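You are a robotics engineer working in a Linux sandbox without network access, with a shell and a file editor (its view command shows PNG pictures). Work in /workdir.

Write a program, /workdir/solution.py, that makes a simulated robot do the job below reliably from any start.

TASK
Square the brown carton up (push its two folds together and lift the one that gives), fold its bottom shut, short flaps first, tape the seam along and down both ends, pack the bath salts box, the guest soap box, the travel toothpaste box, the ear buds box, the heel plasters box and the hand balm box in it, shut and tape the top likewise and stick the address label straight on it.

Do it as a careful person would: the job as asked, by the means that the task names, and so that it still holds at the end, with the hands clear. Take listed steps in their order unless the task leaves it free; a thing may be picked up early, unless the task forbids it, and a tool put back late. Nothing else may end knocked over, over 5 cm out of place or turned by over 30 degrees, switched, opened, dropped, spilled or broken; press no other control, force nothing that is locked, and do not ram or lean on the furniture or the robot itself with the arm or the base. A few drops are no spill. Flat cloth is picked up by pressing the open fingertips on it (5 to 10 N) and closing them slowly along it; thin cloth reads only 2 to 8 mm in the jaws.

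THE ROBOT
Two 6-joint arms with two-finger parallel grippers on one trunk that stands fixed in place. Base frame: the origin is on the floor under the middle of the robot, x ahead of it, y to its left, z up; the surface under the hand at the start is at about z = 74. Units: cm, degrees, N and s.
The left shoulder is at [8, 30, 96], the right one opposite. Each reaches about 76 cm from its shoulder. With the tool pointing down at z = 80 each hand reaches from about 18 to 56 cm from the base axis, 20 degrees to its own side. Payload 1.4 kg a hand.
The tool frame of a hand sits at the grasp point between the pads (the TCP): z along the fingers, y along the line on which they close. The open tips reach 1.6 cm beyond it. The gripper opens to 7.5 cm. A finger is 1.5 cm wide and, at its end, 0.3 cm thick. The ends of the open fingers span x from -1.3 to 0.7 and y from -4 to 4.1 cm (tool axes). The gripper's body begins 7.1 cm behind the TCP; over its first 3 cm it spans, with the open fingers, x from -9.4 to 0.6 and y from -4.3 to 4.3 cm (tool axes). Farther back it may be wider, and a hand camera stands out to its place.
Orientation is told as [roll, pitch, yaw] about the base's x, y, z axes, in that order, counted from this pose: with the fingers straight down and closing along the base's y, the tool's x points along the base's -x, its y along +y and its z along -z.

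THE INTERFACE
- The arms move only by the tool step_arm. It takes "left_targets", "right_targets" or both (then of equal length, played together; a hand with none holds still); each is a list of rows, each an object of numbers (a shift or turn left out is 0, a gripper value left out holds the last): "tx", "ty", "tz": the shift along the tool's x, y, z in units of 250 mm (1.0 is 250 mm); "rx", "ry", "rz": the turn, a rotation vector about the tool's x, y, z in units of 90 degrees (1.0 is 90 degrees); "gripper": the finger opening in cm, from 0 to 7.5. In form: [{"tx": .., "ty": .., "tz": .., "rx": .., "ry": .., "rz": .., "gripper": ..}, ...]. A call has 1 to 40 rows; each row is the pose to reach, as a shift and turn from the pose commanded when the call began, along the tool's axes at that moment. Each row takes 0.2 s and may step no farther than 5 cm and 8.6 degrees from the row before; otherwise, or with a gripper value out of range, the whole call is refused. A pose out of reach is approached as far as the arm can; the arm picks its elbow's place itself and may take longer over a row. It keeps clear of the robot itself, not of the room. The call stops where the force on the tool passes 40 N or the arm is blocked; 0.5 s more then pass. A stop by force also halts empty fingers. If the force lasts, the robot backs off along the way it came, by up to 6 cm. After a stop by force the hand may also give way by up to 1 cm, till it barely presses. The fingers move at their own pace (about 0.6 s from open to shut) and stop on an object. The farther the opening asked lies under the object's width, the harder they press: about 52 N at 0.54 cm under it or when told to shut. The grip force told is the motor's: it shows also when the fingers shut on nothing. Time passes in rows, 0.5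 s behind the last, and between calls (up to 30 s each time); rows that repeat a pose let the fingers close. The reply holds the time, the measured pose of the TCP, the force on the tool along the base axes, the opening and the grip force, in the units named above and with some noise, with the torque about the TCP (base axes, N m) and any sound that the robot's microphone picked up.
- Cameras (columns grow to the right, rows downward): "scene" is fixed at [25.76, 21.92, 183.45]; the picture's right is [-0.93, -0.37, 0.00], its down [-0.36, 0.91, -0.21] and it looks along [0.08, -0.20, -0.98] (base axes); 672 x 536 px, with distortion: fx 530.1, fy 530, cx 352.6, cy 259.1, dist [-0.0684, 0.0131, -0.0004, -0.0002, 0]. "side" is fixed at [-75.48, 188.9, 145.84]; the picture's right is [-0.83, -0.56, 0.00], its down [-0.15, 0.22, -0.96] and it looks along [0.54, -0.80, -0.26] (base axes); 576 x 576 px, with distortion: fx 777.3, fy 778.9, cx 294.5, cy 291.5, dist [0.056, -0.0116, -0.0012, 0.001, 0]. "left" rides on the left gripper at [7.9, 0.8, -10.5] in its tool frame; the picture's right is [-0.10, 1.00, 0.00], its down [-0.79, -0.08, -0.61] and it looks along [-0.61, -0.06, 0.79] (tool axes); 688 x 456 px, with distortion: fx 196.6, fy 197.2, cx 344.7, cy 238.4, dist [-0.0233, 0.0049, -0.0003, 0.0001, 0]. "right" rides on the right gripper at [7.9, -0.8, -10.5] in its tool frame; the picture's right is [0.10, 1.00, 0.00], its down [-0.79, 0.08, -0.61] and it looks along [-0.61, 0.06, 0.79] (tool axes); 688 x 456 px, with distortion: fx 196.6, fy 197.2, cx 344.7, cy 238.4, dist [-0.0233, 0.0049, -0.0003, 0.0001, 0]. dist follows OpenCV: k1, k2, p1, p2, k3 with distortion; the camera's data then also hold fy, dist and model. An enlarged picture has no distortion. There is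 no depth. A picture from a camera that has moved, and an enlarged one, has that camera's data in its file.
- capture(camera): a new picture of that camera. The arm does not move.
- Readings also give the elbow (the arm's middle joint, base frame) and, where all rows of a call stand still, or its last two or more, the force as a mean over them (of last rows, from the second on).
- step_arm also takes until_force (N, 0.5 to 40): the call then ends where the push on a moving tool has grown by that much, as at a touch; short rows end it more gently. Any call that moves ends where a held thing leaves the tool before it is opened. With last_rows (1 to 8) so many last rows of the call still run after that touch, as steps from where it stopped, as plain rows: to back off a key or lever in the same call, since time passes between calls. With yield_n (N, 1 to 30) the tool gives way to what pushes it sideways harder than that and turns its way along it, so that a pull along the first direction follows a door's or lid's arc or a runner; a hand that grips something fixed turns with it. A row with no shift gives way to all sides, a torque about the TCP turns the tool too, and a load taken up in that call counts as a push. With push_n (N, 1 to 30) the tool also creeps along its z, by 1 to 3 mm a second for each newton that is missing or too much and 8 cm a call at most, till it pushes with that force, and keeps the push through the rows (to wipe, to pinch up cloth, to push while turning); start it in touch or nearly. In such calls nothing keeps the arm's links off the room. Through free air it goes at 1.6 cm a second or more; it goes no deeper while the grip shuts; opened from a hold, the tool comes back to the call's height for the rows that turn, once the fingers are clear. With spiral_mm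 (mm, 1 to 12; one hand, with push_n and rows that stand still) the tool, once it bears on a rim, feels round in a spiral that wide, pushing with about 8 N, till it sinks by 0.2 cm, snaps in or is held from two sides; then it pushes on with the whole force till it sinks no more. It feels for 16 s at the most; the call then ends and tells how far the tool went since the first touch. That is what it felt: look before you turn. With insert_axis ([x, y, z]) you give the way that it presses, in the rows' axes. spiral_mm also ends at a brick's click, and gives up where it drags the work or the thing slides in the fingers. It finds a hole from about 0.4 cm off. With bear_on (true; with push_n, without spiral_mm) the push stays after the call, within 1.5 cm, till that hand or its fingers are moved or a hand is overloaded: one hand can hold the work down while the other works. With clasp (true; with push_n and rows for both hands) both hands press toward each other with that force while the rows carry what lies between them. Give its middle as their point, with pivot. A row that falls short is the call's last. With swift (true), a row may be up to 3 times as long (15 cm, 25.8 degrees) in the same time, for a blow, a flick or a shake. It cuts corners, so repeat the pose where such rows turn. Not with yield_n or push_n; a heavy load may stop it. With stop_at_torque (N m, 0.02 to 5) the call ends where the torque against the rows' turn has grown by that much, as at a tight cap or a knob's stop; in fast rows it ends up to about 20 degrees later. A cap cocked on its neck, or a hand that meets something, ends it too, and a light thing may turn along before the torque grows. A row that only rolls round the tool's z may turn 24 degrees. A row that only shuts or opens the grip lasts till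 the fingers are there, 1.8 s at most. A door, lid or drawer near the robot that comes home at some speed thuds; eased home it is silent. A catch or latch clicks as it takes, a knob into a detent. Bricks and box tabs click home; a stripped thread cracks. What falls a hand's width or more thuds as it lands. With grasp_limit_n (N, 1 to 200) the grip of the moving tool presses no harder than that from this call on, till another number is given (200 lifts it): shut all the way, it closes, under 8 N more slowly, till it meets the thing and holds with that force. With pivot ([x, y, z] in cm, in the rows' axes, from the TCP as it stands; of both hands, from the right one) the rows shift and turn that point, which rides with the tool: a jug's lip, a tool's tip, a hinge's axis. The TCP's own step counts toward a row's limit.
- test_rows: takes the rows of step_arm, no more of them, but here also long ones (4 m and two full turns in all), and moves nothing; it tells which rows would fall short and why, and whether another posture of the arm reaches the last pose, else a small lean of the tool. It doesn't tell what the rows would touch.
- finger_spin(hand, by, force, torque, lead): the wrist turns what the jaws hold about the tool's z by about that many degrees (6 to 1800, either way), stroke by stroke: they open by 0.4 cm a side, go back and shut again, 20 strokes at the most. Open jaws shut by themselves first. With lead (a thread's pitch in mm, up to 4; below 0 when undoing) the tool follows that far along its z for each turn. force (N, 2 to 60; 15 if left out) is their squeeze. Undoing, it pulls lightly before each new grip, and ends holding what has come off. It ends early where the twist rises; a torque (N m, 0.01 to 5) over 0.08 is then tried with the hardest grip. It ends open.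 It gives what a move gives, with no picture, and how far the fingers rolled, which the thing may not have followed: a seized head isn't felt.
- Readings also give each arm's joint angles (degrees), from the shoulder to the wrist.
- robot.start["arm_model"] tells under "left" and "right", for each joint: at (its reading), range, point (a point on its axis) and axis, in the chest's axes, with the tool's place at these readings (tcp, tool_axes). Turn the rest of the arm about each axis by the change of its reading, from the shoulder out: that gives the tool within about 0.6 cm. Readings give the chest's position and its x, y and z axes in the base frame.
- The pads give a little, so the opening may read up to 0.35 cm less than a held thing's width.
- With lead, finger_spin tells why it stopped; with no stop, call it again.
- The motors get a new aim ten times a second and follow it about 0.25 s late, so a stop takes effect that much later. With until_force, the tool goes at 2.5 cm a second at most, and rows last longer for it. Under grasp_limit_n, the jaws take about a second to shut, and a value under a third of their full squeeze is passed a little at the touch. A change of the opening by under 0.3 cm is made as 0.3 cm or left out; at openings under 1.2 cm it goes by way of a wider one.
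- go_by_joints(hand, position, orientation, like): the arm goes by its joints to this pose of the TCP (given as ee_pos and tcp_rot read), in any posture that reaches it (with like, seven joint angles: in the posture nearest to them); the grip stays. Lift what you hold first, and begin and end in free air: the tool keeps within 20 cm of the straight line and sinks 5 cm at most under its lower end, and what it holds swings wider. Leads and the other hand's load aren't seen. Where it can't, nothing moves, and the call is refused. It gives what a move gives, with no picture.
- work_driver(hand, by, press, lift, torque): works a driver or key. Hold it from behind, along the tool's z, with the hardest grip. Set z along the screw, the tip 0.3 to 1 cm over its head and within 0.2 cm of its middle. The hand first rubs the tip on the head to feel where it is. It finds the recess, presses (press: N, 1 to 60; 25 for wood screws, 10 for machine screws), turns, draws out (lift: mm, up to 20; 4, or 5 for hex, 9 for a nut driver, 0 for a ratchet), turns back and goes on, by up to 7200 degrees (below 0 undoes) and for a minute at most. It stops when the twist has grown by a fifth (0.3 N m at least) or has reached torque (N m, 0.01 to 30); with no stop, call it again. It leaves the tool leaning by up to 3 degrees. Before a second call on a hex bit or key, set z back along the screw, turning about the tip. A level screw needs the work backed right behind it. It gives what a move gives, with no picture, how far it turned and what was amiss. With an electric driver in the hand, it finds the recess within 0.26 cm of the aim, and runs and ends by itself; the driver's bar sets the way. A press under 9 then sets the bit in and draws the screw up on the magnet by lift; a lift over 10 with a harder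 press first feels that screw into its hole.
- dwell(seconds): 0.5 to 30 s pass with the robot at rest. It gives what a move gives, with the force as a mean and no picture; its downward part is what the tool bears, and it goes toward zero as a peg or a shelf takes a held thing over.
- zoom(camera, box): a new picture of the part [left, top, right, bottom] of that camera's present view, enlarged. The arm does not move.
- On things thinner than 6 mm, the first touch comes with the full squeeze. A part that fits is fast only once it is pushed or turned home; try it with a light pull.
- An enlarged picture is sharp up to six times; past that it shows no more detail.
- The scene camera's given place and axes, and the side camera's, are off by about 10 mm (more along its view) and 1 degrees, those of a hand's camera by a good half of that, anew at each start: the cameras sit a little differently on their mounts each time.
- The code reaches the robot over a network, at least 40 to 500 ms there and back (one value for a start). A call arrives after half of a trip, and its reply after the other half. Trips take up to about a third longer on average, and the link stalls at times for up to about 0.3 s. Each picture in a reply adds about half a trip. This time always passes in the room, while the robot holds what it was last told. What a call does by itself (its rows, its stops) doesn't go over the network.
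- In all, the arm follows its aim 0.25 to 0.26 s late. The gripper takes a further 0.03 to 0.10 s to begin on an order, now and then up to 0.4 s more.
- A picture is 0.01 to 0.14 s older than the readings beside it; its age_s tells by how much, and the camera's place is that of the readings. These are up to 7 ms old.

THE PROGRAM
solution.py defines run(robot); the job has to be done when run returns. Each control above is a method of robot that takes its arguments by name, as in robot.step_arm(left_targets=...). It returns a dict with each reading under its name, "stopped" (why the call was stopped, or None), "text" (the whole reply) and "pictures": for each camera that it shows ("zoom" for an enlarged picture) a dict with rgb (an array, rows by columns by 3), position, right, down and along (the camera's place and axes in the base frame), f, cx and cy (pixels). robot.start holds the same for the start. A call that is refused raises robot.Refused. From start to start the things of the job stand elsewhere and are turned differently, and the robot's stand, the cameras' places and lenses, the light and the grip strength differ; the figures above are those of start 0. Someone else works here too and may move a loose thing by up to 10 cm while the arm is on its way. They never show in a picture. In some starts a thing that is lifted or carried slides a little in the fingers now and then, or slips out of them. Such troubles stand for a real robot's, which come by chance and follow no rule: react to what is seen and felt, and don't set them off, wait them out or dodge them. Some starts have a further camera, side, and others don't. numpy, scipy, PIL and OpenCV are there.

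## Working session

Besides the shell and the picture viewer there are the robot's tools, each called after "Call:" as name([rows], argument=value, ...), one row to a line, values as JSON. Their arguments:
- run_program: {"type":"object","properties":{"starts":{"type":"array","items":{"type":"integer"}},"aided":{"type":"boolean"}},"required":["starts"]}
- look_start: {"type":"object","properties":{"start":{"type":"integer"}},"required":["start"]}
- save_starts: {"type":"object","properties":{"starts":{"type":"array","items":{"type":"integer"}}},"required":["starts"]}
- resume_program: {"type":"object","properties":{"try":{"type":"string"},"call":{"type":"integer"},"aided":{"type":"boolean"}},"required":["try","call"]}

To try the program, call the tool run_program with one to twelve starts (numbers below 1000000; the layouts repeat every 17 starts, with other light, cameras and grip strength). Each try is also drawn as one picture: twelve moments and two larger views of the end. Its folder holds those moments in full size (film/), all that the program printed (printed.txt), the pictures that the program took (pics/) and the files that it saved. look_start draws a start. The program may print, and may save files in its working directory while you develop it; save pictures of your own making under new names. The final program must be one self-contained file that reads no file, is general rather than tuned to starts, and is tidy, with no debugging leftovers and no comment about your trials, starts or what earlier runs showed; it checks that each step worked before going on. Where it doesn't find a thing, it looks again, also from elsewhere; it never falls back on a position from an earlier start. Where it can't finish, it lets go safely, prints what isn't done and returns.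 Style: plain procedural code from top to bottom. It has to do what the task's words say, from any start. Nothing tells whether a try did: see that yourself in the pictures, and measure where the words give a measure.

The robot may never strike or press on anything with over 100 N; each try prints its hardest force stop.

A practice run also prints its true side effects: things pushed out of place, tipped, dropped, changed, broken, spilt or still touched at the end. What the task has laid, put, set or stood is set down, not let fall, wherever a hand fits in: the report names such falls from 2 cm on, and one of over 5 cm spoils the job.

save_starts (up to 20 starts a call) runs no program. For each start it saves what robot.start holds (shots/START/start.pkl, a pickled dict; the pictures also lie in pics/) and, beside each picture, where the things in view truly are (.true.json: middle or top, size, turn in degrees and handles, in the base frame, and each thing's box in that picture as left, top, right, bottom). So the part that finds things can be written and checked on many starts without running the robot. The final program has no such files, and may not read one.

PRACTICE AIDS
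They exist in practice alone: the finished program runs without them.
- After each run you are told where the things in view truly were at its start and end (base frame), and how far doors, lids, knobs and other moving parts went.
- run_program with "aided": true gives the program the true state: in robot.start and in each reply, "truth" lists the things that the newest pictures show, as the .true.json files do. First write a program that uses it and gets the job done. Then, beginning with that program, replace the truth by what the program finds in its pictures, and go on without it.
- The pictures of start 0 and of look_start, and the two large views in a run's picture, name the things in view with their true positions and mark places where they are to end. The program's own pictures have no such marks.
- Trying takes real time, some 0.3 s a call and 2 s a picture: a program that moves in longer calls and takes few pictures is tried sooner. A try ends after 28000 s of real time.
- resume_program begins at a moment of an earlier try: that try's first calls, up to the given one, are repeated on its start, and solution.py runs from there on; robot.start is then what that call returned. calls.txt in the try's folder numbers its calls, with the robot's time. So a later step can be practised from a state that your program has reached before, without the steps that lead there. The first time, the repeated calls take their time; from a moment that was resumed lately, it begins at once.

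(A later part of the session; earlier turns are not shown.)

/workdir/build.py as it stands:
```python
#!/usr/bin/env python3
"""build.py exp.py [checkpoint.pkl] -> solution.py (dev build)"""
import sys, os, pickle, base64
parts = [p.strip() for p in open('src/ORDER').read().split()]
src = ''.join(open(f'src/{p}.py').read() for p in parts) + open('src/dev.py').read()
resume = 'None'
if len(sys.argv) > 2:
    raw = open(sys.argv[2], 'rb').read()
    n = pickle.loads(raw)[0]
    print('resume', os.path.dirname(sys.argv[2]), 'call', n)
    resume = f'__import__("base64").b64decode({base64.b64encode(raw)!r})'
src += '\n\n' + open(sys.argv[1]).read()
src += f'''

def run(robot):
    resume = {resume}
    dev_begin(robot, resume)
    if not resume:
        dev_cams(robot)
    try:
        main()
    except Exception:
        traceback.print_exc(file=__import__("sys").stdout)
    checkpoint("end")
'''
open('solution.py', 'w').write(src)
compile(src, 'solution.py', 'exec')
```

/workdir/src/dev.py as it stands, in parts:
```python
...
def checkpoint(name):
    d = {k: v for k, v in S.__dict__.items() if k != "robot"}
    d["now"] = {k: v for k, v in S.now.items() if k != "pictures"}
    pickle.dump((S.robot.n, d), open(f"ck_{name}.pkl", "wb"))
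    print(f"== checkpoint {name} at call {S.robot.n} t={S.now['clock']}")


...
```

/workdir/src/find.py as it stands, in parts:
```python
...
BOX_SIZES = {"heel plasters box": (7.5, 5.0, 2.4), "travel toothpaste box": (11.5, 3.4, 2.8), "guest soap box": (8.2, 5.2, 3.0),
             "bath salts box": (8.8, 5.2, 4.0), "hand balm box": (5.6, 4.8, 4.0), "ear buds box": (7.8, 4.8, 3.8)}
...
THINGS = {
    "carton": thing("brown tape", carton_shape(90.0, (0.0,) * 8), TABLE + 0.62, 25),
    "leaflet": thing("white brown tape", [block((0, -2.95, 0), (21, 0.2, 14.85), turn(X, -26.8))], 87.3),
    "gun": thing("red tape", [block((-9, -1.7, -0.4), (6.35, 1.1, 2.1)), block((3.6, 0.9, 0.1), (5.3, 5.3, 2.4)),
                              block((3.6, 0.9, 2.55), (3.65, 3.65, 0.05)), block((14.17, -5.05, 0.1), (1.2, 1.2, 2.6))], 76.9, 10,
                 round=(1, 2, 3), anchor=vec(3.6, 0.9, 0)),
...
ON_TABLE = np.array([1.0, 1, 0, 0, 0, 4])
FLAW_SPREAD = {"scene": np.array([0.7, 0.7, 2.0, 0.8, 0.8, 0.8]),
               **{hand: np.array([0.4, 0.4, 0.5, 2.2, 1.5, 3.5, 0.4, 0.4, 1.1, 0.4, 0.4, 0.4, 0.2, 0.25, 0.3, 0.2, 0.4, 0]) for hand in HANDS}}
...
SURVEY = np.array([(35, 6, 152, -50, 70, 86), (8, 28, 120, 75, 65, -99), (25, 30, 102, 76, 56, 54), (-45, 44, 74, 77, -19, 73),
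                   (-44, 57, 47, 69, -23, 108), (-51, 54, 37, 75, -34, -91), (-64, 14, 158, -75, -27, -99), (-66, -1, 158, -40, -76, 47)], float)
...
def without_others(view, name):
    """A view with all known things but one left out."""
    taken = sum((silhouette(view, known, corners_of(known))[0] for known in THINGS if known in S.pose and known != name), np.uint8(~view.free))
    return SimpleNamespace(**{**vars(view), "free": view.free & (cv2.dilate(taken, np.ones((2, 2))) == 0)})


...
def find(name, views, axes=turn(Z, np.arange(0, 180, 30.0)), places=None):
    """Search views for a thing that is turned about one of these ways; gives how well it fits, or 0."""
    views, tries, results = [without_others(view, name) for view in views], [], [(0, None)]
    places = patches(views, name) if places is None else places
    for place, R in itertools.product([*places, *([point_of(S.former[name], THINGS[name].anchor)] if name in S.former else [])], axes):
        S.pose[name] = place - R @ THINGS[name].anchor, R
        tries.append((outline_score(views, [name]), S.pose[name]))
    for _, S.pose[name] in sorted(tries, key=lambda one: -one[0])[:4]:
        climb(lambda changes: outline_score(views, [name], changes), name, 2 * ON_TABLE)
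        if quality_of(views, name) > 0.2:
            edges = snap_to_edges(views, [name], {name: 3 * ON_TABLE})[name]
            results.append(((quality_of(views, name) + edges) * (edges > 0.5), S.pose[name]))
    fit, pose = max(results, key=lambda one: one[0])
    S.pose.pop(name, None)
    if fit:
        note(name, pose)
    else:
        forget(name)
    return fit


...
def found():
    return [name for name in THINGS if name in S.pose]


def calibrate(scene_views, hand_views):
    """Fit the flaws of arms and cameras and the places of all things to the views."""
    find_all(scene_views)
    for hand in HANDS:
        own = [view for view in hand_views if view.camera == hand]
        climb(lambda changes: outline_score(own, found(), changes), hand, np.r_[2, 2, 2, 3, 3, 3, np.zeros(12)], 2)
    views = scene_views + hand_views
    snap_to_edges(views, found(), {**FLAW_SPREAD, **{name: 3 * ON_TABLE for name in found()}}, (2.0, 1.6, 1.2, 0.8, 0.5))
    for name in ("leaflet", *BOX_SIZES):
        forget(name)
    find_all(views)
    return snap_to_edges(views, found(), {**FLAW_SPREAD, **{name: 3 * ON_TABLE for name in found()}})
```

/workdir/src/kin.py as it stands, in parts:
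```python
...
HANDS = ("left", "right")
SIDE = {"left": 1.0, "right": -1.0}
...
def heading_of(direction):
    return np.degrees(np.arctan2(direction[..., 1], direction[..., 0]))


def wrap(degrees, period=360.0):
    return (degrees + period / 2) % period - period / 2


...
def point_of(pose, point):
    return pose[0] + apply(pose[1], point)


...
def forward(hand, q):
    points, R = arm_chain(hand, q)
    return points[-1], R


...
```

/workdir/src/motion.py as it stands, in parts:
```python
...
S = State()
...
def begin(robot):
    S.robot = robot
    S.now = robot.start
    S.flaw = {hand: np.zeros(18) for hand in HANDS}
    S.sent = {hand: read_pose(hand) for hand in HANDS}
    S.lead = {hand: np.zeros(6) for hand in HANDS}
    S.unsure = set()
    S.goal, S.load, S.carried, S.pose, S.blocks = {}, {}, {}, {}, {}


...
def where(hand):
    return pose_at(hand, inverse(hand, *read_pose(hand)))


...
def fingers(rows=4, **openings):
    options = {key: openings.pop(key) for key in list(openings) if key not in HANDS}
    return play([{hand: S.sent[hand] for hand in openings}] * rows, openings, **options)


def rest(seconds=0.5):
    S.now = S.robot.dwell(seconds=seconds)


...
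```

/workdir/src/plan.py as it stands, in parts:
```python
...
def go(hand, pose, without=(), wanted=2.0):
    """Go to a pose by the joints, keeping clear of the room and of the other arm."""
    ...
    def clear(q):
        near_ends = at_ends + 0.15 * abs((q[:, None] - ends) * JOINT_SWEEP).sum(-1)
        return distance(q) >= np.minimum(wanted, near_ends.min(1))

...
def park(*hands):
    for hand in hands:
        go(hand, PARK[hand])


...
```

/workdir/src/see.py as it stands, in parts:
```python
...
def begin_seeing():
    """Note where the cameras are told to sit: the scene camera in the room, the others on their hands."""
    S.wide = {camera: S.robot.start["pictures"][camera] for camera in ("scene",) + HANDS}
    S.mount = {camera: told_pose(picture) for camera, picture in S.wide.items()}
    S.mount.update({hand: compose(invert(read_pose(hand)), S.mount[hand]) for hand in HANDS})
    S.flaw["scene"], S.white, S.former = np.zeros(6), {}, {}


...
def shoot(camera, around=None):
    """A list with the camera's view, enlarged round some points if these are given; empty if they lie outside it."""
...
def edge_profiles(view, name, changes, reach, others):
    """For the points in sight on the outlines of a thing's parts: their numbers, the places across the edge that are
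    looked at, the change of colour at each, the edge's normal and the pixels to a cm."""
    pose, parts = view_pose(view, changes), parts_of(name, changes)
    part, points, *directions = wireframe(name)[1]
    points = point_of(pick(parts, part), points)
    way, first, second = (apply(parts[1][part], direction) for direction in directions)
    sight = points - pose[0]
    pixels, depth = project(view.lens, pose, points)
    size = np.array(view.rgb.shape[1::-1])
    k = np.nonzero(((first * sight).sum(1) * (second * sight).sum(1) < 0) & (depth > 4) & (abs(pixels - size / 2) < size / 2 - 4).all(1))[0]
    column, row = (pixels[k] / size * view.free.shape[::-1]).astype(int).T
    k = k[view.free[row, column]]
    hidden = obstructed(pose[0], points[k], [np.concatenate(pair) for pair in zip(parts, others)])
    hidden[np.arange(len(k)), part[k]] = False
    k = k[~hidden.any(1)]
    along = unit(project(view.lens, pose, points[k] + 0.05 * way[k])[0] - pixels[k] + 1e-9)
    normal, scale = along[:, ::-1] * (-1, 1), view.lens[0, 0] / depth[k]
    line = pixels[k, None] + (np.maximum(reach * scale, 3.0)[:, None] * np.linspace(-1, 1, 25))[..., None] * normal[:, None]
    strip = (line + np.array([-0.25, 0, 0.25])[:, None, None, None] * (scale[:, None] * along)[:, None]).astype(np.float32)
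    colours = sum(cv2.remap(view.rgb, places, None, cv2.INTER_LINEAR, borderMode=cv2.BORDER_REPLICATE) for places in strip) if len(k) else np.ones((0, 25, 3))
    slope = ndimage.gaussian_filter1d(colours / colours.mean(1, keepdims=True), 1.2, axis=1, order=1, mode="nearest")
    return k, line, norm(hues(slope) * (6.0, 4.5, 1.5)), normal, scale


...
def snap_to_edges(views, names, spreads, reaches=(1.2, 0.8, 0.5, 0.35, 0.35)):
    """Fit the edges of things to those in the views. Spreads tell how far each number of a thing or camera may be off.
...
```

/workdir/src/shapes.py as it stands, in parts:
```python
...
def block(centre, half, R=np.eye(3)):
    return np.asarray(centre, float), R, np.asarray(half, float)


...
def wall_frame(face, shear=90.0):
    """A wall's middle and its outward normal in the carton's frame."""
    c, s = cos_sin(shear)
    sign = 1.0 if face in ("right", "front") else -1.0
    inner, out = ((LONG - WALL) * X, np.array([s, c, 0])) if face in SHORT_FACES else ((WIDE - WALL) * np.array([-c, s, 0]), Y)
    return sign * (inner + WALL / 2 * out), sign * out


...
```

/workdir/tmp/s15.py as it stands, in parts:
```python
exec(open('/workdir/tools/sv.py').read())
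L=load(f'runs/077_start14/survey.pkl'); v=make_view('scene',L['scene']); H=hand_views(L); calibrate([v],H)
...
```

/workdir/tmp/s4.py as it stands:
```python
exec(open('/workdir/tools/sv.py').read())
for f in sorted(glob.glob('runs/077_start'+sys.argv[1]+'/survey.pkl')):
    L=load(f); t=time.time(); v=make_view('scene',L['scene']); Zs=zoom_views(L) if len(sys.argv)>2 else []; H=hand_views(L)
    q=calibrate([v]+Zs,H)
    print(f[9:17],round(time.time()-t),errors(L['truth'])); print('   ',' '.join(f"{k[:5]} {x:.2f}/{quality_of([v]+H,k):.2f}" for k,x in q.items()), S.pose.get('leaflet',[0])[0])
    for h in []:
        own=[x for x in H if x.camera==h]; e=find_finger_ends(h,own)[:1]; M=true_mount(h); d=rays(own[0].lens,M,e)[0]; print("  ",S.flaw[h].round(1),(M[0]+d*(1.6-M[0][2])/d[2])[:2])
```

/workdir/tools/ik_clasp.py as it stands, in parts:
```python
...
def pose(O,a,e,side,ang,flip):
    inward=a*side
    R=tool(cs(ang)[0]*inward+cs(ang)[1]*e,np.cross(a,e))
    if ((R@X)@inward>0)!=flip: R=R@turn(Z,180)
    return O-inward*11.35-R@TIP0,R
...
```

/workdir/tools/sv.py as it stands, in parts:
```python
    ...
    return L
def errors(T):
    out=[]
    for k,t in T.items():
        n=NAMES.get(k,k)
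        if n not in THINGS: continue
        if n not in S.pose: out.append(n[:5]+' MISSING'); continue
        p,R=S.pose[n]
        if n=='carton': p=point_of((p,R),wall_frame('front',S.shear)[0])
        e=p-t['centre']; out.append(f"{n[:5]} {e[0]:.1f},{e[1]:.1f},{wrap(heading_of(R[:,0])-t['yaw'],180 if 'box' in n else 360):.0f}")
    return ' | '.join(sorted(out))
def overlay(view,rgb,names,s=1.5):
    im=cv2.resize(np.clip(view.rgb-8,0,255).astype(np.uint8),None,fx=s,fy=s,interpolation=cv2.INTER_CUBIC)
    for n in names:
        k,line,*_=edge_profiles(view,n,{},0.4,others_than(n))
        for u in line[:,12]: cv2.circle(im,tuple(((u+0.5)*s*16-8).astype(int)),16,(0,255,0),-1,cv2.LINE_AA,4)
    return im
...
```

View /workdir/tmp/a.png

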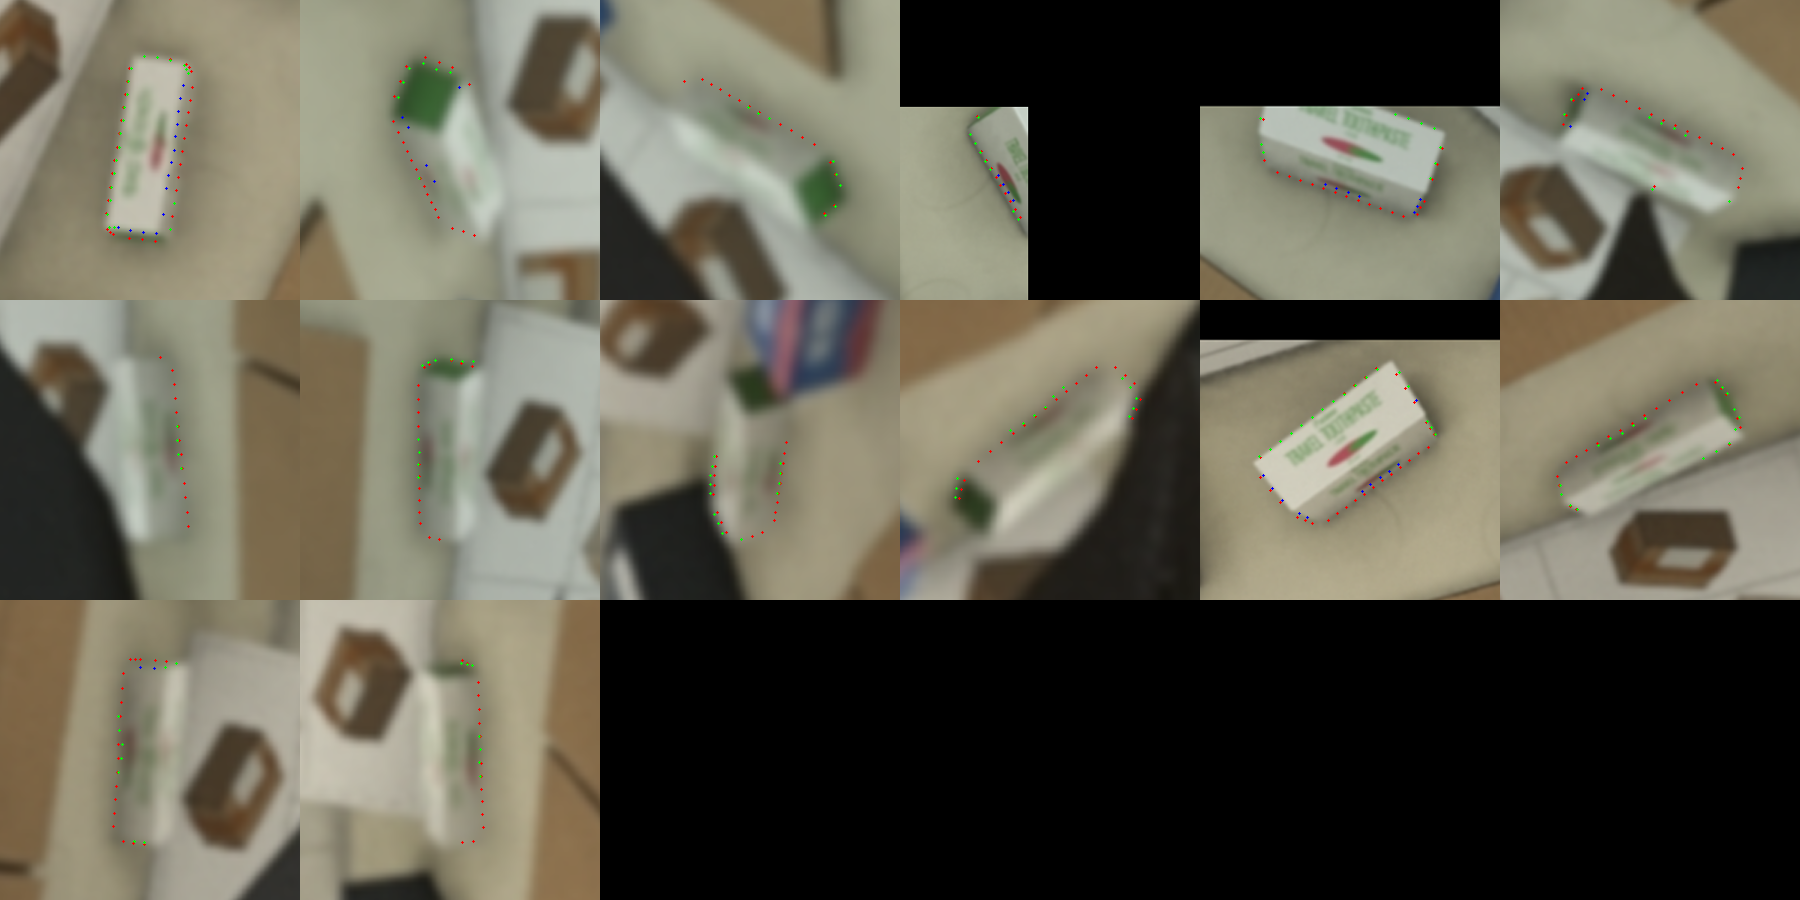

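```bash
cd /workdir && python3 - <<'E'
s=open('src/see.py').read()
s=s.replace('''    k = np.nonzero(((first * sight).sum(1) * (second * sight).sum(1) < 0) & (depth > 4) & (abs(pixels - size / 2) < size / 2 - 4).all(1))[0]
''','''    faces = np.sum([(normal * sight).sum(1) < 0 for normal in (first, second)], 0)
    shown = (faces == 1) | (faces == 2) & (name in BOX_SIZES)
    k = np.nonzero(shown & (depth > 4) & (abs(pixels - size / 2) < size / 2 - 4).all(1))[0]
''')
open('src/see.py','w').write(s)
s=open('src/find.py').read()
s=s.replace("views, tries, results = [without_others(view, name) for view in views], [], [(0, None)]","whole, views, tries, results = views, [without_others(view, name) for view in views], [], [(0, None)]")
s=s.replace("edges = snap_to_edges(views, [name]","edges = snap_to_edges(whole, [name]").replace("(edges > 0.5)","(edges > 0.45)")
open('src/find.py','w').write(s)
E
python3 tmp/s4.py '*' 2>&1 | sed 's/  */ /g'
```

```text
start0/s 14 bath 0.2,-0.0,-0 | carto 0.3,-0.2,0 | ear b 0.3,-0.1,1 | guest 0.4,-0.0,-0 | gun 0.2,-0.3,0 | hand 0.0,-0.2,0 | heel 0.4,0.1,-1 | label 0.5,-0.0,0 | trave 0.2,-0.1,-0
 carto 0.92/0.88 leafl 0.86/0.54 gun 0.72/0.55 label 0.91/0.84 heel 0.77/0.67 trave 0.83/0.46 guest 0.83/0.65 bath 0.83/0.53 hand 0.91/0.59 ear b 0.84/0.63 [81.71 -6.47 87.3 ]
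start10/ 13 bath 0.2,0.3,0 | carto 0.2,0.0,0 | ear b 0.2,-0.1,-0 | guest 0.1,0.2,0 | gun 0.1,-0.1,-1 | hand 0.1,-0.2,1 | heel -0.1,0.3,-1 | label 0.2,0.3,1 | leafl 0.8,0.1,0 | trave 0.2,0.1,0
 carto 0.90/0.89 leafl 0.75/0.54 gun 0.70/0.44 label 0.85/0.75 heel 0.81/0.73 trave 0.74/0.50 guest 0.84/0.64 bath 0.69/0.46 hand 0.76/0.67 ear b 0.84/0.57 [72.63 -1.24 87.3 ]
start12/ 14 bath -0.1,0.2,-0 | carto -0.1,0.0,0 | ear b 0.0,0.1,0 | guest -0.1,0.3,-0 | gun -0.0,-0.0,0 | hand 0.1,0.0,-1 | heel -0.1,0.1,0 | label 0.0,0.4,1 | trave 0.1,0.2,1
 carto 0.90/0.88 leafl 0.85/0.41 gun 0.76/0.49 label 0.91/0.85 heel 0.91/0.68 trave 0.87/0.41 guest 0.85/0.38 bath 0.87/0.57 hand 0.90/0.60 ear b 0.86/0.46 [88.55 0.12 87.3 ]
start14/ 13 bath 0.1,-0.1,1 | carto 0.0,-0.2,0 | ear b 0.2,-0.2,1 | guest 0.1,-0.2,0 | gun 0.1,-0.1,-1 | hand 0.1,-0.3,-0 | heel 0.0,-0.1,-0 | label 0.0,-0.1,0 | trave 0.2,-0.1,0
 carto 0.90/0.88 leafl 0.77/0.50 gun 0.80/0.45 label 0.92/0.84 heel 0.83/0.72 trave 0.58/0.37 guest 0.84/0.66 bath 0.83/0.48 hand 0.91/0.64 ear b 0.89/0.43 [87.48 -5.44 87.3 ]
start4/s 15 bath 0.1,0.3,0 | carto 0.2,0.1,-0 | ear b 0.2,-0.0,-0 | guest 0.1,0.2,-0 | gun 0.1,0.1,-2 | hand 0.1,-0.1,0 | heel 0.2,0.1,0 | label 0.3,0.2,0 | trave 0.3,0.1,-0
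 carto 0.95/0.90 leafl 0.88/0.39 gun 0.83/0.40 label 0.86/0.78 heel 0.93/0.75 trave 0.92/0.68 guest 0.88/0.68 bath 0.89/0.24 hand 0.94/0.67 ear b 0.89/0.58 [86.56 3.89 87.3 ]
start5/s 14 bath -0.1,0.3,1 | carto -0.1,0.2,-0 | ear b 0.1,-0.0,-0 | guest -0.0,0.2,0 | gun 0.2,0.2,-1 | hand 0.1,0.0,-0 | heel -0.1,0.4,1 | label 0.0,0.2,0 | trave 0.0,0.2,0
 carto 0.91/0.90 leafl 0.92/0.52 gun 0.81/0.46 label 0.96/0.85 heel 0.84/0.73 trave 0.79/0.40 guest 0.92/0.70 bath 0.91/0.57 hand 0.89/0.67 ear b 0.87/0.68 [ 88.54 -10.71 87.3 ]
```

```bash
cd /workdir && python3 - <<'E'
s=open('src/find.py').read()
s=s.replace('''    return snap_to_edges(views, found(), {**FLAW_SPREAD, **{name: 3 * ON_TABLE for name in found()}})
''','''    return snap_to_edges(views, found(), {**FLAW_SPREAD, **{name: 3 * ON_TABLE for name in found()}}, (1.2, 1.0, 0.8, 0.6, 0.5, 0.35, 0.35))


def survey():
    """Look at the table from above and from both hands, to find the things and the flaws of arms and cameras."""
    S.blocks["unknown"] = [block((70, 0, 78), (52, 80, 4.5)), block((75, 0, 90), (15, 60, 14))]
    fingers(left=0, right=0)
    park(*sorted(HANDS, key=lambda hand: -abs(where(hand)[0][1])))
    scene_views, hand_views = shoot("scene"), []
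    for hand in HANDS:
        for q in SURVEY * np.where(np.isin(range(6), (0, 4, 5)), SIDE[hand], 1):
            go(hand, forward(hand, q))
            rest()
            hand_views += shoot(hand)
        park(hand)
    fits = calibrate(scene_views, hand_views)
    S.blocks.pop("unknown")
    return fits
''')
open('src/find.py','w').write(s)
s=open('src/motion.py').read()
s=s.replace("    S.goal, S.load, S.carried, S.pose, S.blocks = {}, {}, {}, {}, {}\n","    S.goal, S.load, S.carried, S.pose, S.blocks, S.flaps = {}, {}, {}, {}, {}, {}\n    S.shear = 2.0\n")
open('src/motion.py','w').write(s)
s=open('src/dev.py').read()
s=s.replace('''    d["now"] = {k: v for k, v in S.now.items() if k != "pictures"}
''','''    d["now"] = {k: v for k, v in S.now.items() if k not in ("pictures", "truth")}
    d.pop("debug", None)
    if "wide" in d: d["wide"] = {k: dict(p, rgb=np.zeros(p["rgb"].shape[:2] + (0,), np.uint8)) for k, p in S.wide.items()}
''')
s+='''

NAMES = {'brown carton': 'carton', 'red tape gun': 'gun', 'address label': 'label', 'packing leaflet': 'leaflet'}


def errors(T=None, only=None):
    out = []
    for k, t in (T or S.robot.truth).items():
        n = NAMES.get(k, k)
        if n not in THINGS or only and n not in only: continue
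        if n not in S.pose: out.append(n[:5] + ' MISSING'); continue
        p, R = S.pose[n]
        if n == 'carton': p = point_of((p, R), wall_frame('front', S.shear)[0])
        e = p - t['centre']; out.append(f"{n[:5]} {e[0]:.1f},{e[1]:.1f},{wrap(heading_of(R[:,0])-t['yaw'],180 if 'box' in n else 360):.0f}")
    return '|'.join(sorted(out))


_make_view = make_view
REC = []


def make_view(camera, picture):
    """dev: keep every picture for offline work"""
    if REC is not None and hasattr(S.robot, 'n'):
        REC.append(dict(camera=camera, n=S.robot.n, pic=dict(picture, rgb=cv2.imencode('.png', picture['rgb'])[1]), now={k: v for k, v in S.now.items() if k not in ('pictures', 'truth', 'text')}))
    return _make_view(camera, picture)


def dump(name):
    pickle.dump(dict(rec=REC[:], truth=dict(S.robot.truth)), open(f'rec_{name}.pkl', 'wb')); REC.clear()
'''
open('src/dev.py','w').write(s)
s=open('tools/sv.py').read()
a=s.index('def errors'); b=s.index('def overlay'); s=s[:a]+s[b:]
open('tools/sv.py','w').write(s)
E
cat > exp/e53.py <<'E'
def main():
    t=time.time(); begin_seeing(); q=survey()
    print(errors()); print(' '.join(f'{k[:5]} {v:.2f}' for k,v in q.items()),round(time.time()-t)); dump('survey')
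E
python3 build.py exp/e53.py
```

```text
(no output)
```

Call:
run_program(starts=[1,2,3,6,7,8,9,11,13,15,16], aided=true)

```text
start 1: the program ran to its end; ended at 184 s after 65 calls; force stops 0; side effects: none; picture: runs/078_start1/film.png
truly, at the start (base frame, cm): brown carton middle [48.7, 7.1, 74.2], turned -86.0 degrees; bath salts box middle [40.3, 48.9, 76.0], turned -84.0 degrees; brown carton inside top [44.2, 6.7, 81.8], turned -86.0 degrees; guest soap box middle [49.9, 40.6, 75.5], turned 144.0 degrees; travel toothpaste box middle [69.3, 14.7, 75.4], turned -65.0 degrees; ear buds box middle [69.6, -2.4, 75.9], turned -159.0 degrees; heel plasters box middle [45.1, 27.2, 75.2], turned 50.0 degrees; hand balm box middle [56.5, -26.3, 76.0], turned 57.0 degrees; address label middle [61.7, 40.8, 81.5], turned -101.0 degrees; brown carton back bottom flap middle [40.9, -8.5, 75.1], turned to 0.0 degrees (shut 90.0, open 0.0); brown carton front bottom flap middle [39.8, 6.4, 74.2], turned to 0.0 degrees (shut 90.0, open 0.0); brown carton left bottom flap middle [40.0, 10.0, 74.8], turned to 0.0 degrees (shut 90.0, open 0.0); brown carton back wall middle [49.7, -7.9, 75.1], turned to 178.0 degrees (shut 90.0, open 0.0); brown carton left wall middle [48.4, 10.6, 74.8], turned to 2.0 degrees (shut 90.0, open 0.0); brown carton back top flap middle [58.6, -7.3, 75.1], turned to 0.0 degrees (shut 90.0, open 0.0); brown carton front top flap middle [57.6, 7.7, 74.2], turned to 0.0 degrees (shut 90.0, open 0.0)
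truly, at the end (base frame, cm): brown carton middle [48.7, 7.1, 74.2], turned -86.0 degrees; bath salts box middle [40.3, 48.9, 76.0], turned -84.0 degrees; brown carton inside top [44.2, 6.7, 81.8], turned -86.0 degrees; guest soap box middle [49.9, 40.6, 75.5], turned 144.0 degrees; travel toothpaste box middle [69.3, 14.7, 75.4], turned -65.0 degrees; ear buds box middle [69.6, -2.4, 75.9], turned -159.0 degrees; heel plasters box middle [45.1, 27.2, 75.2], turned 50.0 degrees; hand balm box middle [56.5, -26.3, 76.0], turned 57.0 degrees; address label middle [61.7, 40.8, 81.5], turned -101.0 degrees
truly, parts that move: brown carton back bottom flap turns from 90 (shut) to 0 (open) degrees: 0 at the start, 0 to 0 on the way, 0 at the end; brown carton front bottom flap turns from 90 (shut) to 0 (open) degrees: 0 at the start, 0 to 0 on the way, 0 at the end; brown carton left bottom flap turns from 90 (shut) to 0 (open) degrees: 0 at the start, 0 to 0 on the way, 0 at the end; brown carton back wall turns from 90 (shut) to 0 (open) degrees: 178 at the start, 178 to 178 on the way, 178 at the end; brown carton left wall turns from 90 (shut) to 0 (open) degrees: 2 at the start, 2 to 2 on the way, 2 at the end; brown carton back top flap turns from 90 (shut) to 0 (open) degrees: 0 at the start, 0 to 0 on the way, 0 at the end; brown carton front top flap turns from 90 (shut) to 0 (open) degrees: 0 at the start, 0 to 0 on the way, 0 at the end; brown carton left top flap turns from 90 (shut) to 0 (open) degrees: 0 at the start, 0 to 0 on the way, 0 at the end
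bath  MISSING|carto MISSING|ear b MISSING|guest MISSING|gun MISSING|hand  MISSING|heel  MISSING|label MISSING|trave MISSING
leafl 0.61 163
== checkpoint end at call 65 t=183.9

start 2: the program ran to its end; ended at 191 s after 65 calls; force stops 0; side effects: none; picture: runs/078_start2/film.png
truly, at the start (base frame, cm): brown carton middle [49.2, -9.2, 74.2], turned -91.0 degrees; bath salts box middle [39.9, 29.5, 76.0], turned -13.0 degrees; brown carton inside top [44.8, -9.1, 81.8], turned -91.0 degrees; guest soap box middle [36.9, 13.5, 75.5], turned 115.0 degrees; travel toothpaste box middle [67.2, 0.0, 75.4], turned -96.0 degrees; ear buds box middle [66.8, -37.4, 75.9], turned 73.0 degrees; heel plasters box middle [55.6, 15.0, 75.2], turned -94.0 degrees; hand balm box middle [42.9, -38.8, 76.0], turned 71.0 degrees; address label middle [64.7, 18.4, 81.5], turned -80.0 degrees; brown carton back bottom flap middle [40.1, -24.0, 75.1], turned to 0.0 degrees (shut 90.0, open 0.0); brown carton right bottom flap middle [40.5, -27.6, 74.4], turned to -0.0 degrees (shut 90.0, open 0.0); brown carton front bottom flap middle [40.3, -9.1, 74.2], turned to 0.0 degrees (shut 90.0, open 0.0); brown carton left bottom flap middle [40.8, -5.6, 74.8], turned to 0.0 degrees (shut 90.0, open 0.0); brown carton back wall middle [49.0, -24.2, 75.1], turned to 178.0 degrees (shut 90.0, open 0.0); brown carton left wall middle [49.3, -5.7, 74.8], turned to 2.0 degrees (shut 90.0, open 0.0); brown carton back top flap middle [57.9, -24.3, 75.1], turned to 0.0 degrees (shut 90.0, open 0.0)
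truly, at the end (base frame, cm): brown carton middle [49.2, -9.2, 74.2], turned -91.0 degrees; bath salts box middle [39.9, 29.5, 76.0], turned -13.0 degrees; brown carton inside top [44.8, -9.1, 81.8], turned -91.0 degrees; guest soap box middle [36.9, 13.5, 75.5], turned 115.0 degrees; travel toothpaste box middle [67.2, 0.0, 75.4], turned -96.0 degrees; ear buds box middle [66.8, -37.4, 75.9], turned 73.0 degrees; heel plasters box middle [55.6, 15.0, 75.2], turned -94.0 degrees; hand balm box middle [42.9, -38.8, 76.0], turned 71.0 degrees; address label middle [64.7, 18.4, 81.5], turned -80.0 degrees; red tape gun middle [49.7, -55.7, 76.9], turned -19.0 degrees
truly, parts that move: brown carton back bottom flap turns from 90 (shut) to 0 (open) degrees: 0 at the start, 0 to 0 on the way, 0 at the end; brown carton right bottom flap turns from 90 (shut) to 0 (open) degrees: -0 at the start, -0 to -0 on the way, -0 at the end; brown carton front bottom flap turns from 90 (shut) to 0 (open) degrees: 0 at the start, 0 to 0 on the way, 0 at the end; brown carton left bottom flap turns from 90 (shut) to 0 (open) degrees: 0 at the start, 0 to 0 on the way, 0 at the end; brown carton back wall turns from 90 (shut) to 0 (open) degrees: 178 at the start, 178 to 178 on the way, 178 at the end; brown carton left wall turns from 90 (shut) to 0 (open) degrees: 2 at the start, 2 to 2 on the way, 2 at the end; brown carton back top flap turns from 90 (shut) to 0 (open) degrees: 0 at the start, 0 to 0 on the way, 0 at the end; brown carton left top flap turns from 90 (shut) to 0 (open) degrees: 0 at the start, 0 to 0 on the way, 0 at the end
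Traceback (most recent call last):
  File "solution.py", line 2085, in run
    main()
    ~~~~^^
  File "solution.py", line 2075, in main
    t=time.time(); begin_seeing(); q=survey()
                                     ~~~~~~^^
  File "solution.py", line 1112, in survey
    fits = calibrate(scene_views, hand_views)
  File "solution.py", line 1093, in calibrate
    snap_to_edges(views, found(), {**FLAW_SPREAD, **{name: 3 * ON_TABLE for name in found()}}, (2.0, 1.6, 1.2, 0.8, 0.5))
    ~~~~~~~~~~~~~^^^^^^^^^^^^^^^^^^^^^^^^^^^^^^^^^^^^^^^^^^^^^^^^^^^^^^^^^^^^^^^^^^^^^^^^^^^^^^^^^^^^^^^^^^^^^^^^^^^^^^^^
  File "solution.py", line 949, in snap_to_edges
    errors = np.concatenate([np.hypot(EDGE_ERROR, PIXEL_ERROR / match[3]) for match in matches.values()])
ValueError: need at least one array to concatenate
== checkpoint end at call 65 t=190.4

start 3: the program ran to its end; ended at 211 s after 65 calls; force stops 0; side effects: none; picture: runs/078_start3/film.png
truly, at the start (base frame, cm): brown carton middle [43.6, 1.1, 74.2], turned -86.0 degrees; bath salts box middle [46.0, 23.7, 76.0], turned 5.0 degrees; brown carton inside top [39.2, 0.8, 81.8], turned -86.0 degrees; guest soap box middle [47.3, 33.7, 75.5], turned 4.0 degrees; travel toothpaste box middle [63.1, 9.1, 75.4], turned -94.0 degrees; ear buds box middle [66.1, -11.2, 75.9], turned 135.0 degrees; heel plasters box middle [33.7, 30.7, 75.2], turned 24.0 degrees; hand balm box middle [33.7, -32.5, 76.0], turned 17.0 degrees; address label middle [58.7, 35.6, 81.5], turned -112.0 degrees; brown carton back bottom flap middle [35.7, -14.4, 75.1], turned to 0.0 degrees (shut 90.0, open 0.0); brown carton back wall middle [44.6, -13.8, 75.1], turned to 178.0 degrees (shut 90.0, open 0.0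); brown carton front bottom flap middle [34.8, 0.6, 74.2], turned to 0.0 degrees (shut 90.0, open 0.0); brown carton left bottom flap middle [34.9, 4.1, 74.8], turned to 0.0 degrees (shut 90.0, open 0.0); brown carton left wall middle [43.4, 4.6, 74.8], turned to 2.0 degrees (shut 90.0, open 0.0); brown carton back top flap middle [53.5, -13.3, 75.1], turned to 0.0 degrees (shut 90.0, open 0.0); brown carton front top flap middle [52.5, 1.7, 74.2], turned to 0.0 degrees (shut 90.0, open 0.0)
truly, at the end (base frame, cm): brown carton middle [43.6, 1.1, 74.2], turned -86.0 degrees; bath salts box middle [46.0, 23.7, 76.0], turned 5.0 degrees; brown carton inside top [39.2, 0.8, 81.8], turned -86.0 degrees; guest soap box middle [47.3, 33.7, 75.5], turned 4.0 degrees; travel toothpaste box middle [63.1, 9.1, 75.4], turned -94.0 degrees; ear buds box middle [66.1, -11.2, 75.9], turned 135.0 degrees; heel plasters box middle [33.7, 30.7, 75.2], turned 24.0 degrees; hand balm box middle [33.7, -32.5, 76.0], turned 17.0 degrees; address label middle [58.7, 35.6, 81.5], turned -112.0 degrees
truly, parts that move: brown carton back bottom flap turns from 90 (shut) to 0 (open) degrees: 0 at the start, 0 to 0 on the way, 0 at the end; brown carton back wall turns from 90 (shut) to 0 (open) degrees: 178 at the start, 178 to 178 on the way, 178 at the end; brown carton front bottom flap turns from 90 (shut) to 0 (open) degrees: 0 at the start, 0 to 0 on the way, 0 at the end; brown carton left bottom flap turns from 90 (shut) to 0 (open) degrees: 0 at the start, 0 to 0 on the way, 0 at the end; brown carton left wall turns from 90 (shut) to 0 (open) degrees: 2 at the start, 2 to 2 on the way, 2 at the end; brown carton back top flap turns from 90 (shut) to 0 (open) degrees: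 0 at the start, 0 to 0 on the way, 0 at the end; brown carton front top flap turns from 90 (shut) to 0 (open) degrees: 0 at the start, 0 to 0 on the way, 0 at the end; brown carton left top flap turns from 90 (shut) to 0 (open) degrees: 0 at the start, 0 to 0 on the way, 0 at the end
Traceback (most recent call last):
  File "solution.py", line 2085, in run
    main()
    ~~~~^^
  File "solution.py", line 2075, in main
    t=time.time(); begin_seeing(); q=survey()
                                     ~~~~~~^^
  File "solution.py", line 1112, in survey
    fits = calibrate(scene_views, hand_views)
  File "solution.py", line 1093, in calibrate
    snap_to_edges(views, found(), {**FLAW_SPREAD, **{name: 3 * ON_TABLE for name in found()}}, (2.0, 1.6, 1.2, 0.8, 0.5))
    ~~~~~~~~~~~~~^^^^^^^^^^^^^^^^^^^^^^^^^^^^^^^^^^^^^^^^^^^^^^^^^^^^^^^^^^^^^^^^^^^^^^^^^^^^^^^^^^^^^^^^^^^^^^^^^^^^^^^^
  File "solution.py", line 949, in snap_to_edges
    errors = np.concatenate([np.hypot(EDGE_ERROR, PIXEL_ERROR / match[3]) for match in matches.values()])
ValueError: need at least one array to concatenate
== checkpoint end at call 65 t=211.1

start 6: the program ran to its end; ended at 185 s after 65 calls; force stops 0; side effects: none; picture: runs/078_start6/film.png
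truly, at the start (base frame, cm): brown carton middle [50.0, -4.4, 74.2], turned -92.0 degrees; bath salts box middle [39.8, 28.4, 76.0], turned 125.0 degrees; brown carton inside top [45.6, -4.2, 81.8], turned -92.0 degrees; guest soap box middle [41.3, 15.3, 75.5], turned 130.0 degrees; travel toothpaste box middle [68.9, 14.8, 75.4], turned 177.0 degrees; ear buds box middle [71.3, -19.7, 75.9], turned 28.0 degrees; heel plasters box middle [56.3, 19.3, 75.2], turned -32.0 degrees; hand balm box middle [47.2, -37.6, 76.0], turned 87.0 degrees; address label middle [67.0, 29.2, 81.5], turned -86.0 degrees; brown carton back bottom flap middle [40.6, -19.0, 75.1], turned to 0.0 degrees (shut 90.0, open 0.0); brown carton front bottom flap middle [41.2, -4.1, 74.2], turned to 0.0 degrees (shut 90.0, open 0.0); brown carton left bottom flap middle [41.7, -0.6, 74.8], turned to 0.0 degrees (shut 90.0, open 0.0); brown carton back wall middle [49.5, -19.4, 75.1], turned to 178.0 degrees (shut 90.0, open 0.0); brown carton left wall middle [50.2, -0.9, 74.8], turned to 2.0 degrees (shut 90.0, open 0.0); brown carton back top flap middle [58.4, -19.7, 75.1], turned to 0.0 degrees (shut 90.0, open 0.0); brown carton front top flap middle [58.9, -4.7, 74.2], turned to 0.0 degrees (shut 90.0, open 0.0)
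truly, at the end (base frame, cm): brown carton middle [50.0, -4.4, 74.2], turned -92.0 degrees; bath salts box middle [39.8, 28.4, 76.0], turned 125.0 degrees; brown carton inside top [45.6, -4.2, 81.8], turned -92.0 degrees; guest soap box middle [41.3, 15.3, 75.5], turned 130.0 degrees; travel toothpaste box middle [68.9, 14.8, 75.4], turned 177.0 degrees; ear buds box middle [71.3, -19.7, 75.9], turned 28.0 degrees; heel plasters box middle [56.3, 19.3, 75.2], turned -32.0 degrees; hand balm box middle [47.2, -37.6, 76.0], turned 87.0 degrees; address label middle [67.0, 29.2, 81.5], turned -86.0 degrees
truly, parts that move: brown carton back bottom flap turns from 90 (shut) to 0 (open) degrees: 0 at the start, 0 to 0 on the way, 0 at the end; brown carton front bottom flap turns from 90 (shut) to 0 (open) degrees: 0 at the start, 0 to 0 on the way, 0 at the end; brown carton left bottom flap turns from 90 (shut) to 0 (open) degrees: 0 at the start, 0 to 0 on the way, 0 at the end; brown carton back wall turns from 90 (shut) to 0 (open) degrees: 178 at the start, 178 to 178 on the way, 178 at the end; brown carton left wall turns from 90 (shut) to 0 (open) degrees: 2 at the start, 2 to 2 on the way, 2 at the end; brown carton back top flap turns from 90 (shut) to 0 (open) degrees: 0 at the start, 0 to 0 on the way, 0 at the end; brown carton front top flap turns from 90 (shut) to 0 (open) degrees: 0 at the start, 0 to 0 on the way, 0 at the end; brown carton left top flap turns from 90 (shut) to 0 (open) degrees: 0 at the start, 0 to 0 on the way, 0 at the end
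bath  MISSING|carto MISSING|ear b MISSING|guest MISSING|gun MISSING|hand  MISSING|heel  MISSING|label MISSING|trave MISSING
leafl 0.78 165
== checkpoint end at call 65 t=185.0

start 7: the program ran to its end; ended at 204 s after 65 calls; force stops 0; side effects: none; picture: runs/078_start7/film.png
truly, at the start (base frame, cm): brown carton middle [38.1, 9.2, 74.2], turned -78.0 degrees; bath salts box middle [40.6, 51.7, 76.0], turned -42.0 degrees; brown carton inside top [33.7, 8.3, 81.8], turned -78.0 degrees; guest soap box middle [27.6, 51.5, 75.5], turned -87.0 degrees; travel toothpaste box middle [55.1, 23.8, 75.4], turned -69.0 degrees; ear buds box middle [63.3, -14.5, 75.9], turned 100.0 degrees; heel plasters box middle [32.1, 32.9, 75.2], turned 76.0 degrees; hand balm box middle [45.9, -24.6, 76.0], turned 106.0 degrees; address label middle [55.3, 41.4, 81.5], turned -101.0 degrees; brown carton back bottom flap middle [32.5, -7.3, 75.1], turned to 0.0 degrees (shut 90.0, open 0.0); brown carton front bottom flap middle [29.4, 7.4, 74.2], turned to 0.0 degrees (shut 90.0, open 0.0); brown carton left bottom flap middle [29.0, 10.9, 74.8], turned to 0.0 degrees (shut 90.0, open 0.0); brown carton back wall middle [41.2, -5.4, 75.1], turned to 178.0 degrees (shut 90.0, open 0.0); brown carton left wall middle [37.4, 12.7, 74.8], turned to 2.0 degrees (shut 90.0, open 0.0); brown carton back top flap middle [49.9, -3.6, 75.1], turned to 0.0 degrees (shut 90.0, open 0.0); brown carton front top flap middle [46.8, 11.1, 74.2], turned to 0.0 degrees (shut 90.0, open 0.0)
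truly, at the end (base frame, cm): brown carton middle [38.1, 9.2, 74.2], turned -78.0 degrees; bath salts box middle [40.6, 51.7, 76.0], turned -42.0 degrees; brown carton inside top [33.7, 8.3, 81.8], turned -78.0 degrees; guest soap box middle [27.6, 51.5, 75.5], turned -87.0 degrees; travel toothpaste box middle [55.1, 23.8, 75.4], turned -69.0 degrees; ear buds box middle [63.3, -14.5, 75.9], turned 100.0 degrees; heel plasters box middle [32.1, 32.9, 75.2], turned 76.0 degrees; hand balm box middle [45.9, -24.6, 76.0], turned 106.0 degrees; address label middle [55.3, 41.4, 81.5], turned -101.0 degrees; red tape gun middle [46.8, -38.3, 76.9], turned -5.0 degrees
truly, parts that move: brown carton back bottom flap turns from 90 (shut) to 0 (open) degrees: 0 at the start, 0 to 0 on the way, 0 at the end; brown carton front bottom flap turns from 90 (shut) to 0 (open) degrees: 0 at the start, 0 to 0 on the way, 0 at the end; brown carton left bottom flap turns from 90 (shut) to 0 (open) degrees: 0 at the start, 0 to 0 on the way, 0 at the end; brown carton back wall turns from 90 (shut) to 0 (open) degrees: 178 at the start, 178 to 178 on the way, 178 at the end; brown carton left wall turns from 90 (shut) to 0 (open) degrees: 2 at the start, 2 to 2 on the way, 2 at the end; brown carton back top flap turns from 90 (shut) to 0 (open) degrees: 0 at the start, 0 to 0 on the way, 0 at the end; brown carton front top flap turns from 90 (shut) to 0 (open) degrees: 0 at the start, 0 to 0 on the way, 0 at the end; brown carton left top flap turns from 90 (shut) to 0 (open) degrees: 0 at the start, 0 to 0 on the way, 0 at the end
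Traceback (most recent call last):
  File "solution.py", line 2085, in run
    main()
    ~~~~^^
  File "solution.py", line 2075, in main
    t=time.time(); begin_seeing(); q=survey()
                                     ~~~~~~^^
  File "solution.py", line 1112, in survey
    fits = calibrate(scene_views, hand_views)
  File "solution.py", line 1093, in calibrate
    snap_to_edges(views, found(), {**FLAW_SPREAD, **{name: 3 * ON_TABLE for name in found()}}, (2.0, 1.6, 1.2, 0.8, 0.5))
    ~~~~~~~~~~~~~^^^^^^^^^^^^^^^^^^^^^^^^^^^^^^^^^^^^^^^^^^^^^^^^^^^^^^^^^^^^^^^^^^^^^^^^^^^^^^^^^^^^^^^^^^^^^^^^^^^^^^^^
  File "solution.py", line 949, in snap_to_edges
    errors = np.concatenate([np.hypot(EDGE_ERROR, PIXEL_ERROR / match[3]) for match in matches.values()])
ValueError: need at least one array to concatenate
== checkpoint end at call 65 t=204.2

start 8: the program ran to its end; ended at 203 s after 65 calls; force stops 0; side effects: none; picture: runs/078_start8/film.png
truly, at the start (base frame, cm): brown carton middle [49.9, -10.3, 74.2], turned -87.0 degrees; bath salts box middle [37.7, 11.4, 76.0], turned 80.0 degrees; brown carton inside top [45.4, -10.5, 81.8], turned -87.0 degrees; guest soap box middle [50.4, 34.3, 75.5], turned -117.0 degrees; travel toothpaste box middle [64.3, 13.2, 75.4], turned 22.0 degrees; ear buds box middle [68.9, -38.0, 75.9], turned 48.0 degrees; heel plasters box middle [69.1, -12.6, 75.2], turned -173.0 degrees; hand balm box middle [50.2, -40.0, 76.0], turned 30.0 degrees; address label middle [62.8, 25.8, 81.5], turned -65.0 degrees; brown carton back bottom flap middle [41.8, -25.7, 75.1], turned to 0.0 degrees (shut 90.0, open 0.0); brown carton front bottom flap middle [41.0, -10.8, 74.2], turned to 0.0 degrees (shut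 90.0, open 0.0); brown carton right bottom flap middle [42.4, -29.2, 74.4], turned to -0.0 degrees (shut 90.0, open 0.0); brown carton left bottom flap middle [41.2, -7.2, 74.8], turned to 0.0 degrees (shut 90.0, open 0.0); brown carton back wall middle [50.7, -25.3, 75.1], turned to 178.0 degrees (shut 90.0, open 0.0); brown carton right wall middle [50.9, -28.8, 74.4], turned to 2.0 degrees (shut 90.0, open 0.0); brown carton left wall middle [49.7, -6.8, 74.8], turned to 2.0 degrees (shut 90.0, open 0.0)
truly, at the end (base frame, cm): brown carton middle [49.9, -10.3, 74.2], turned -87.0 degrees; bath salts box middle [37.7, 11.4, 76.0], turned 80.0 degrees; brown carton inside top [45.4, -10.5, 81.8], turned -87.0 degrees; guest soap box middle [50.4, 34.3, 75.5], turned -117.0 degrees; travel toothpaste box middle [64.3, 13.2, 75.4], turned 22.0 degrees; ear buds box middle [68.9, -38.0, 75.9], turned 48.0 degrees; heel plasters box middle [69.1, -12.6, 75.2], turned -173.0 degrees; hand balm box middle [50.2, -40.0, 76.0], turned 30.0 degrees; address label middle [62.8, 25.8, 81.5], turned -65.0 degrees
truly, parts that move: brown carton back bottom flap turns from 90 (shut) to 0 (open) degrees: 0 at the start, 0 to 0 on the way, 0 at the end; brown carton front bottom flap turns from 90 (shut) to 0 (open) degrees: 0 at the start, 0 to 0 on the way, 0 at the end; brown carton right bottom flap turns from 90 (shut) to 0 (open) degrees: -0 at the start, -0 to -0 on the way, -0 at the end; brown carton left bottom flap turns from 90 (shut) to 0 (open) degrees: 0 at the start, 0 to 0 on the way, 0 at the end; brown carton back wall turns from 90 (shut) to 0 (open) degrees: 178 at the start, 178 to 178 on the way, 178 at the end; brown carton right wall turns from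 90 (shut) to 0 (open) degrees: 2 at the start, 2 to 2 on the way, 2 at the end; brown carton left wall turns from 90 (shut) to 0 (open) degrees: 2 at the start, 2 to 2 on the way, 2 at the end; brown carton left top flap turns from 90 (shut) to 0 (open) degrees: 0 at the start, 0 to 0 on the way, 0 at the end
bath  MISSING|carto MISSING|ear b MISSING|guest MISSING|gun MISSING|hand  MISSING|heel  MISSING|label MISSING|trave MISSING
leafl 0.71 178
== checkpoint end at call 65 t=202.3

start 9: the program ran to its end; ended at 187 s after 65 calls; force stops 0; side effects: none; picture: runs/078_start9/film.png
truly, at the start (base frame, cm): brown carton middle [40.7, -9.2, 74.2], turned -97.0 degrees; bath salts box middle [35.6, 24.6, 76.0], turned 100.0 degrees; brown carton inside top [36.3, -8.6, 81.8], turned -97.0 degrees; guest soap box middle [64.8, 3.6, 75.5], turned -128.0 degrees; travel toothpaste box middle [42.5, 38.5, 75.4], turned 46.0 degrees; ear buds box middle [59.1, -33.4, 75.9], turned -145.0 degrees; heel plasters box middle [36.3, 8.7, 75.2], turned 22.0 degrees; hand balm box middle [32.0, -40.3, 76.0], turned -104.0 degrees; address label middle [58.5, 24.9, 81.5], turned -98.0 degrees; brown carton left bottom flap middle [32.8, -4.6, 74.8], turned to 0.0 degrees (shut 90.0, open 0.0); brown carton back bottom flap middle [30.0, -22.9, 75.1], turned to 0.0 degrees (shut 90.0, open 0.0); brown carton front bottom flap middle [31.9, -8.0, 74.2], turned to 0.0 degrees (shut 90.0, open 0.0); brown carton back wall middle [38.8, -24.1, 75.1], turned to 178.0 degrees (shut 90.0, open 0.0); brown carton right bottom flap middle [29.9, -26.4, 74.4], turned to -0.0 degrees (shut 90.0, open 0.0); brown carton left wall middle [41.2, -5.7,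 74.8], turned to 2.0 degrees (shut 90.0, open 0.0); brown carton back top flap middle [47.6, -25.2, 75.1], turned to 0.0 degrees (shut 90.0, open 0.0)
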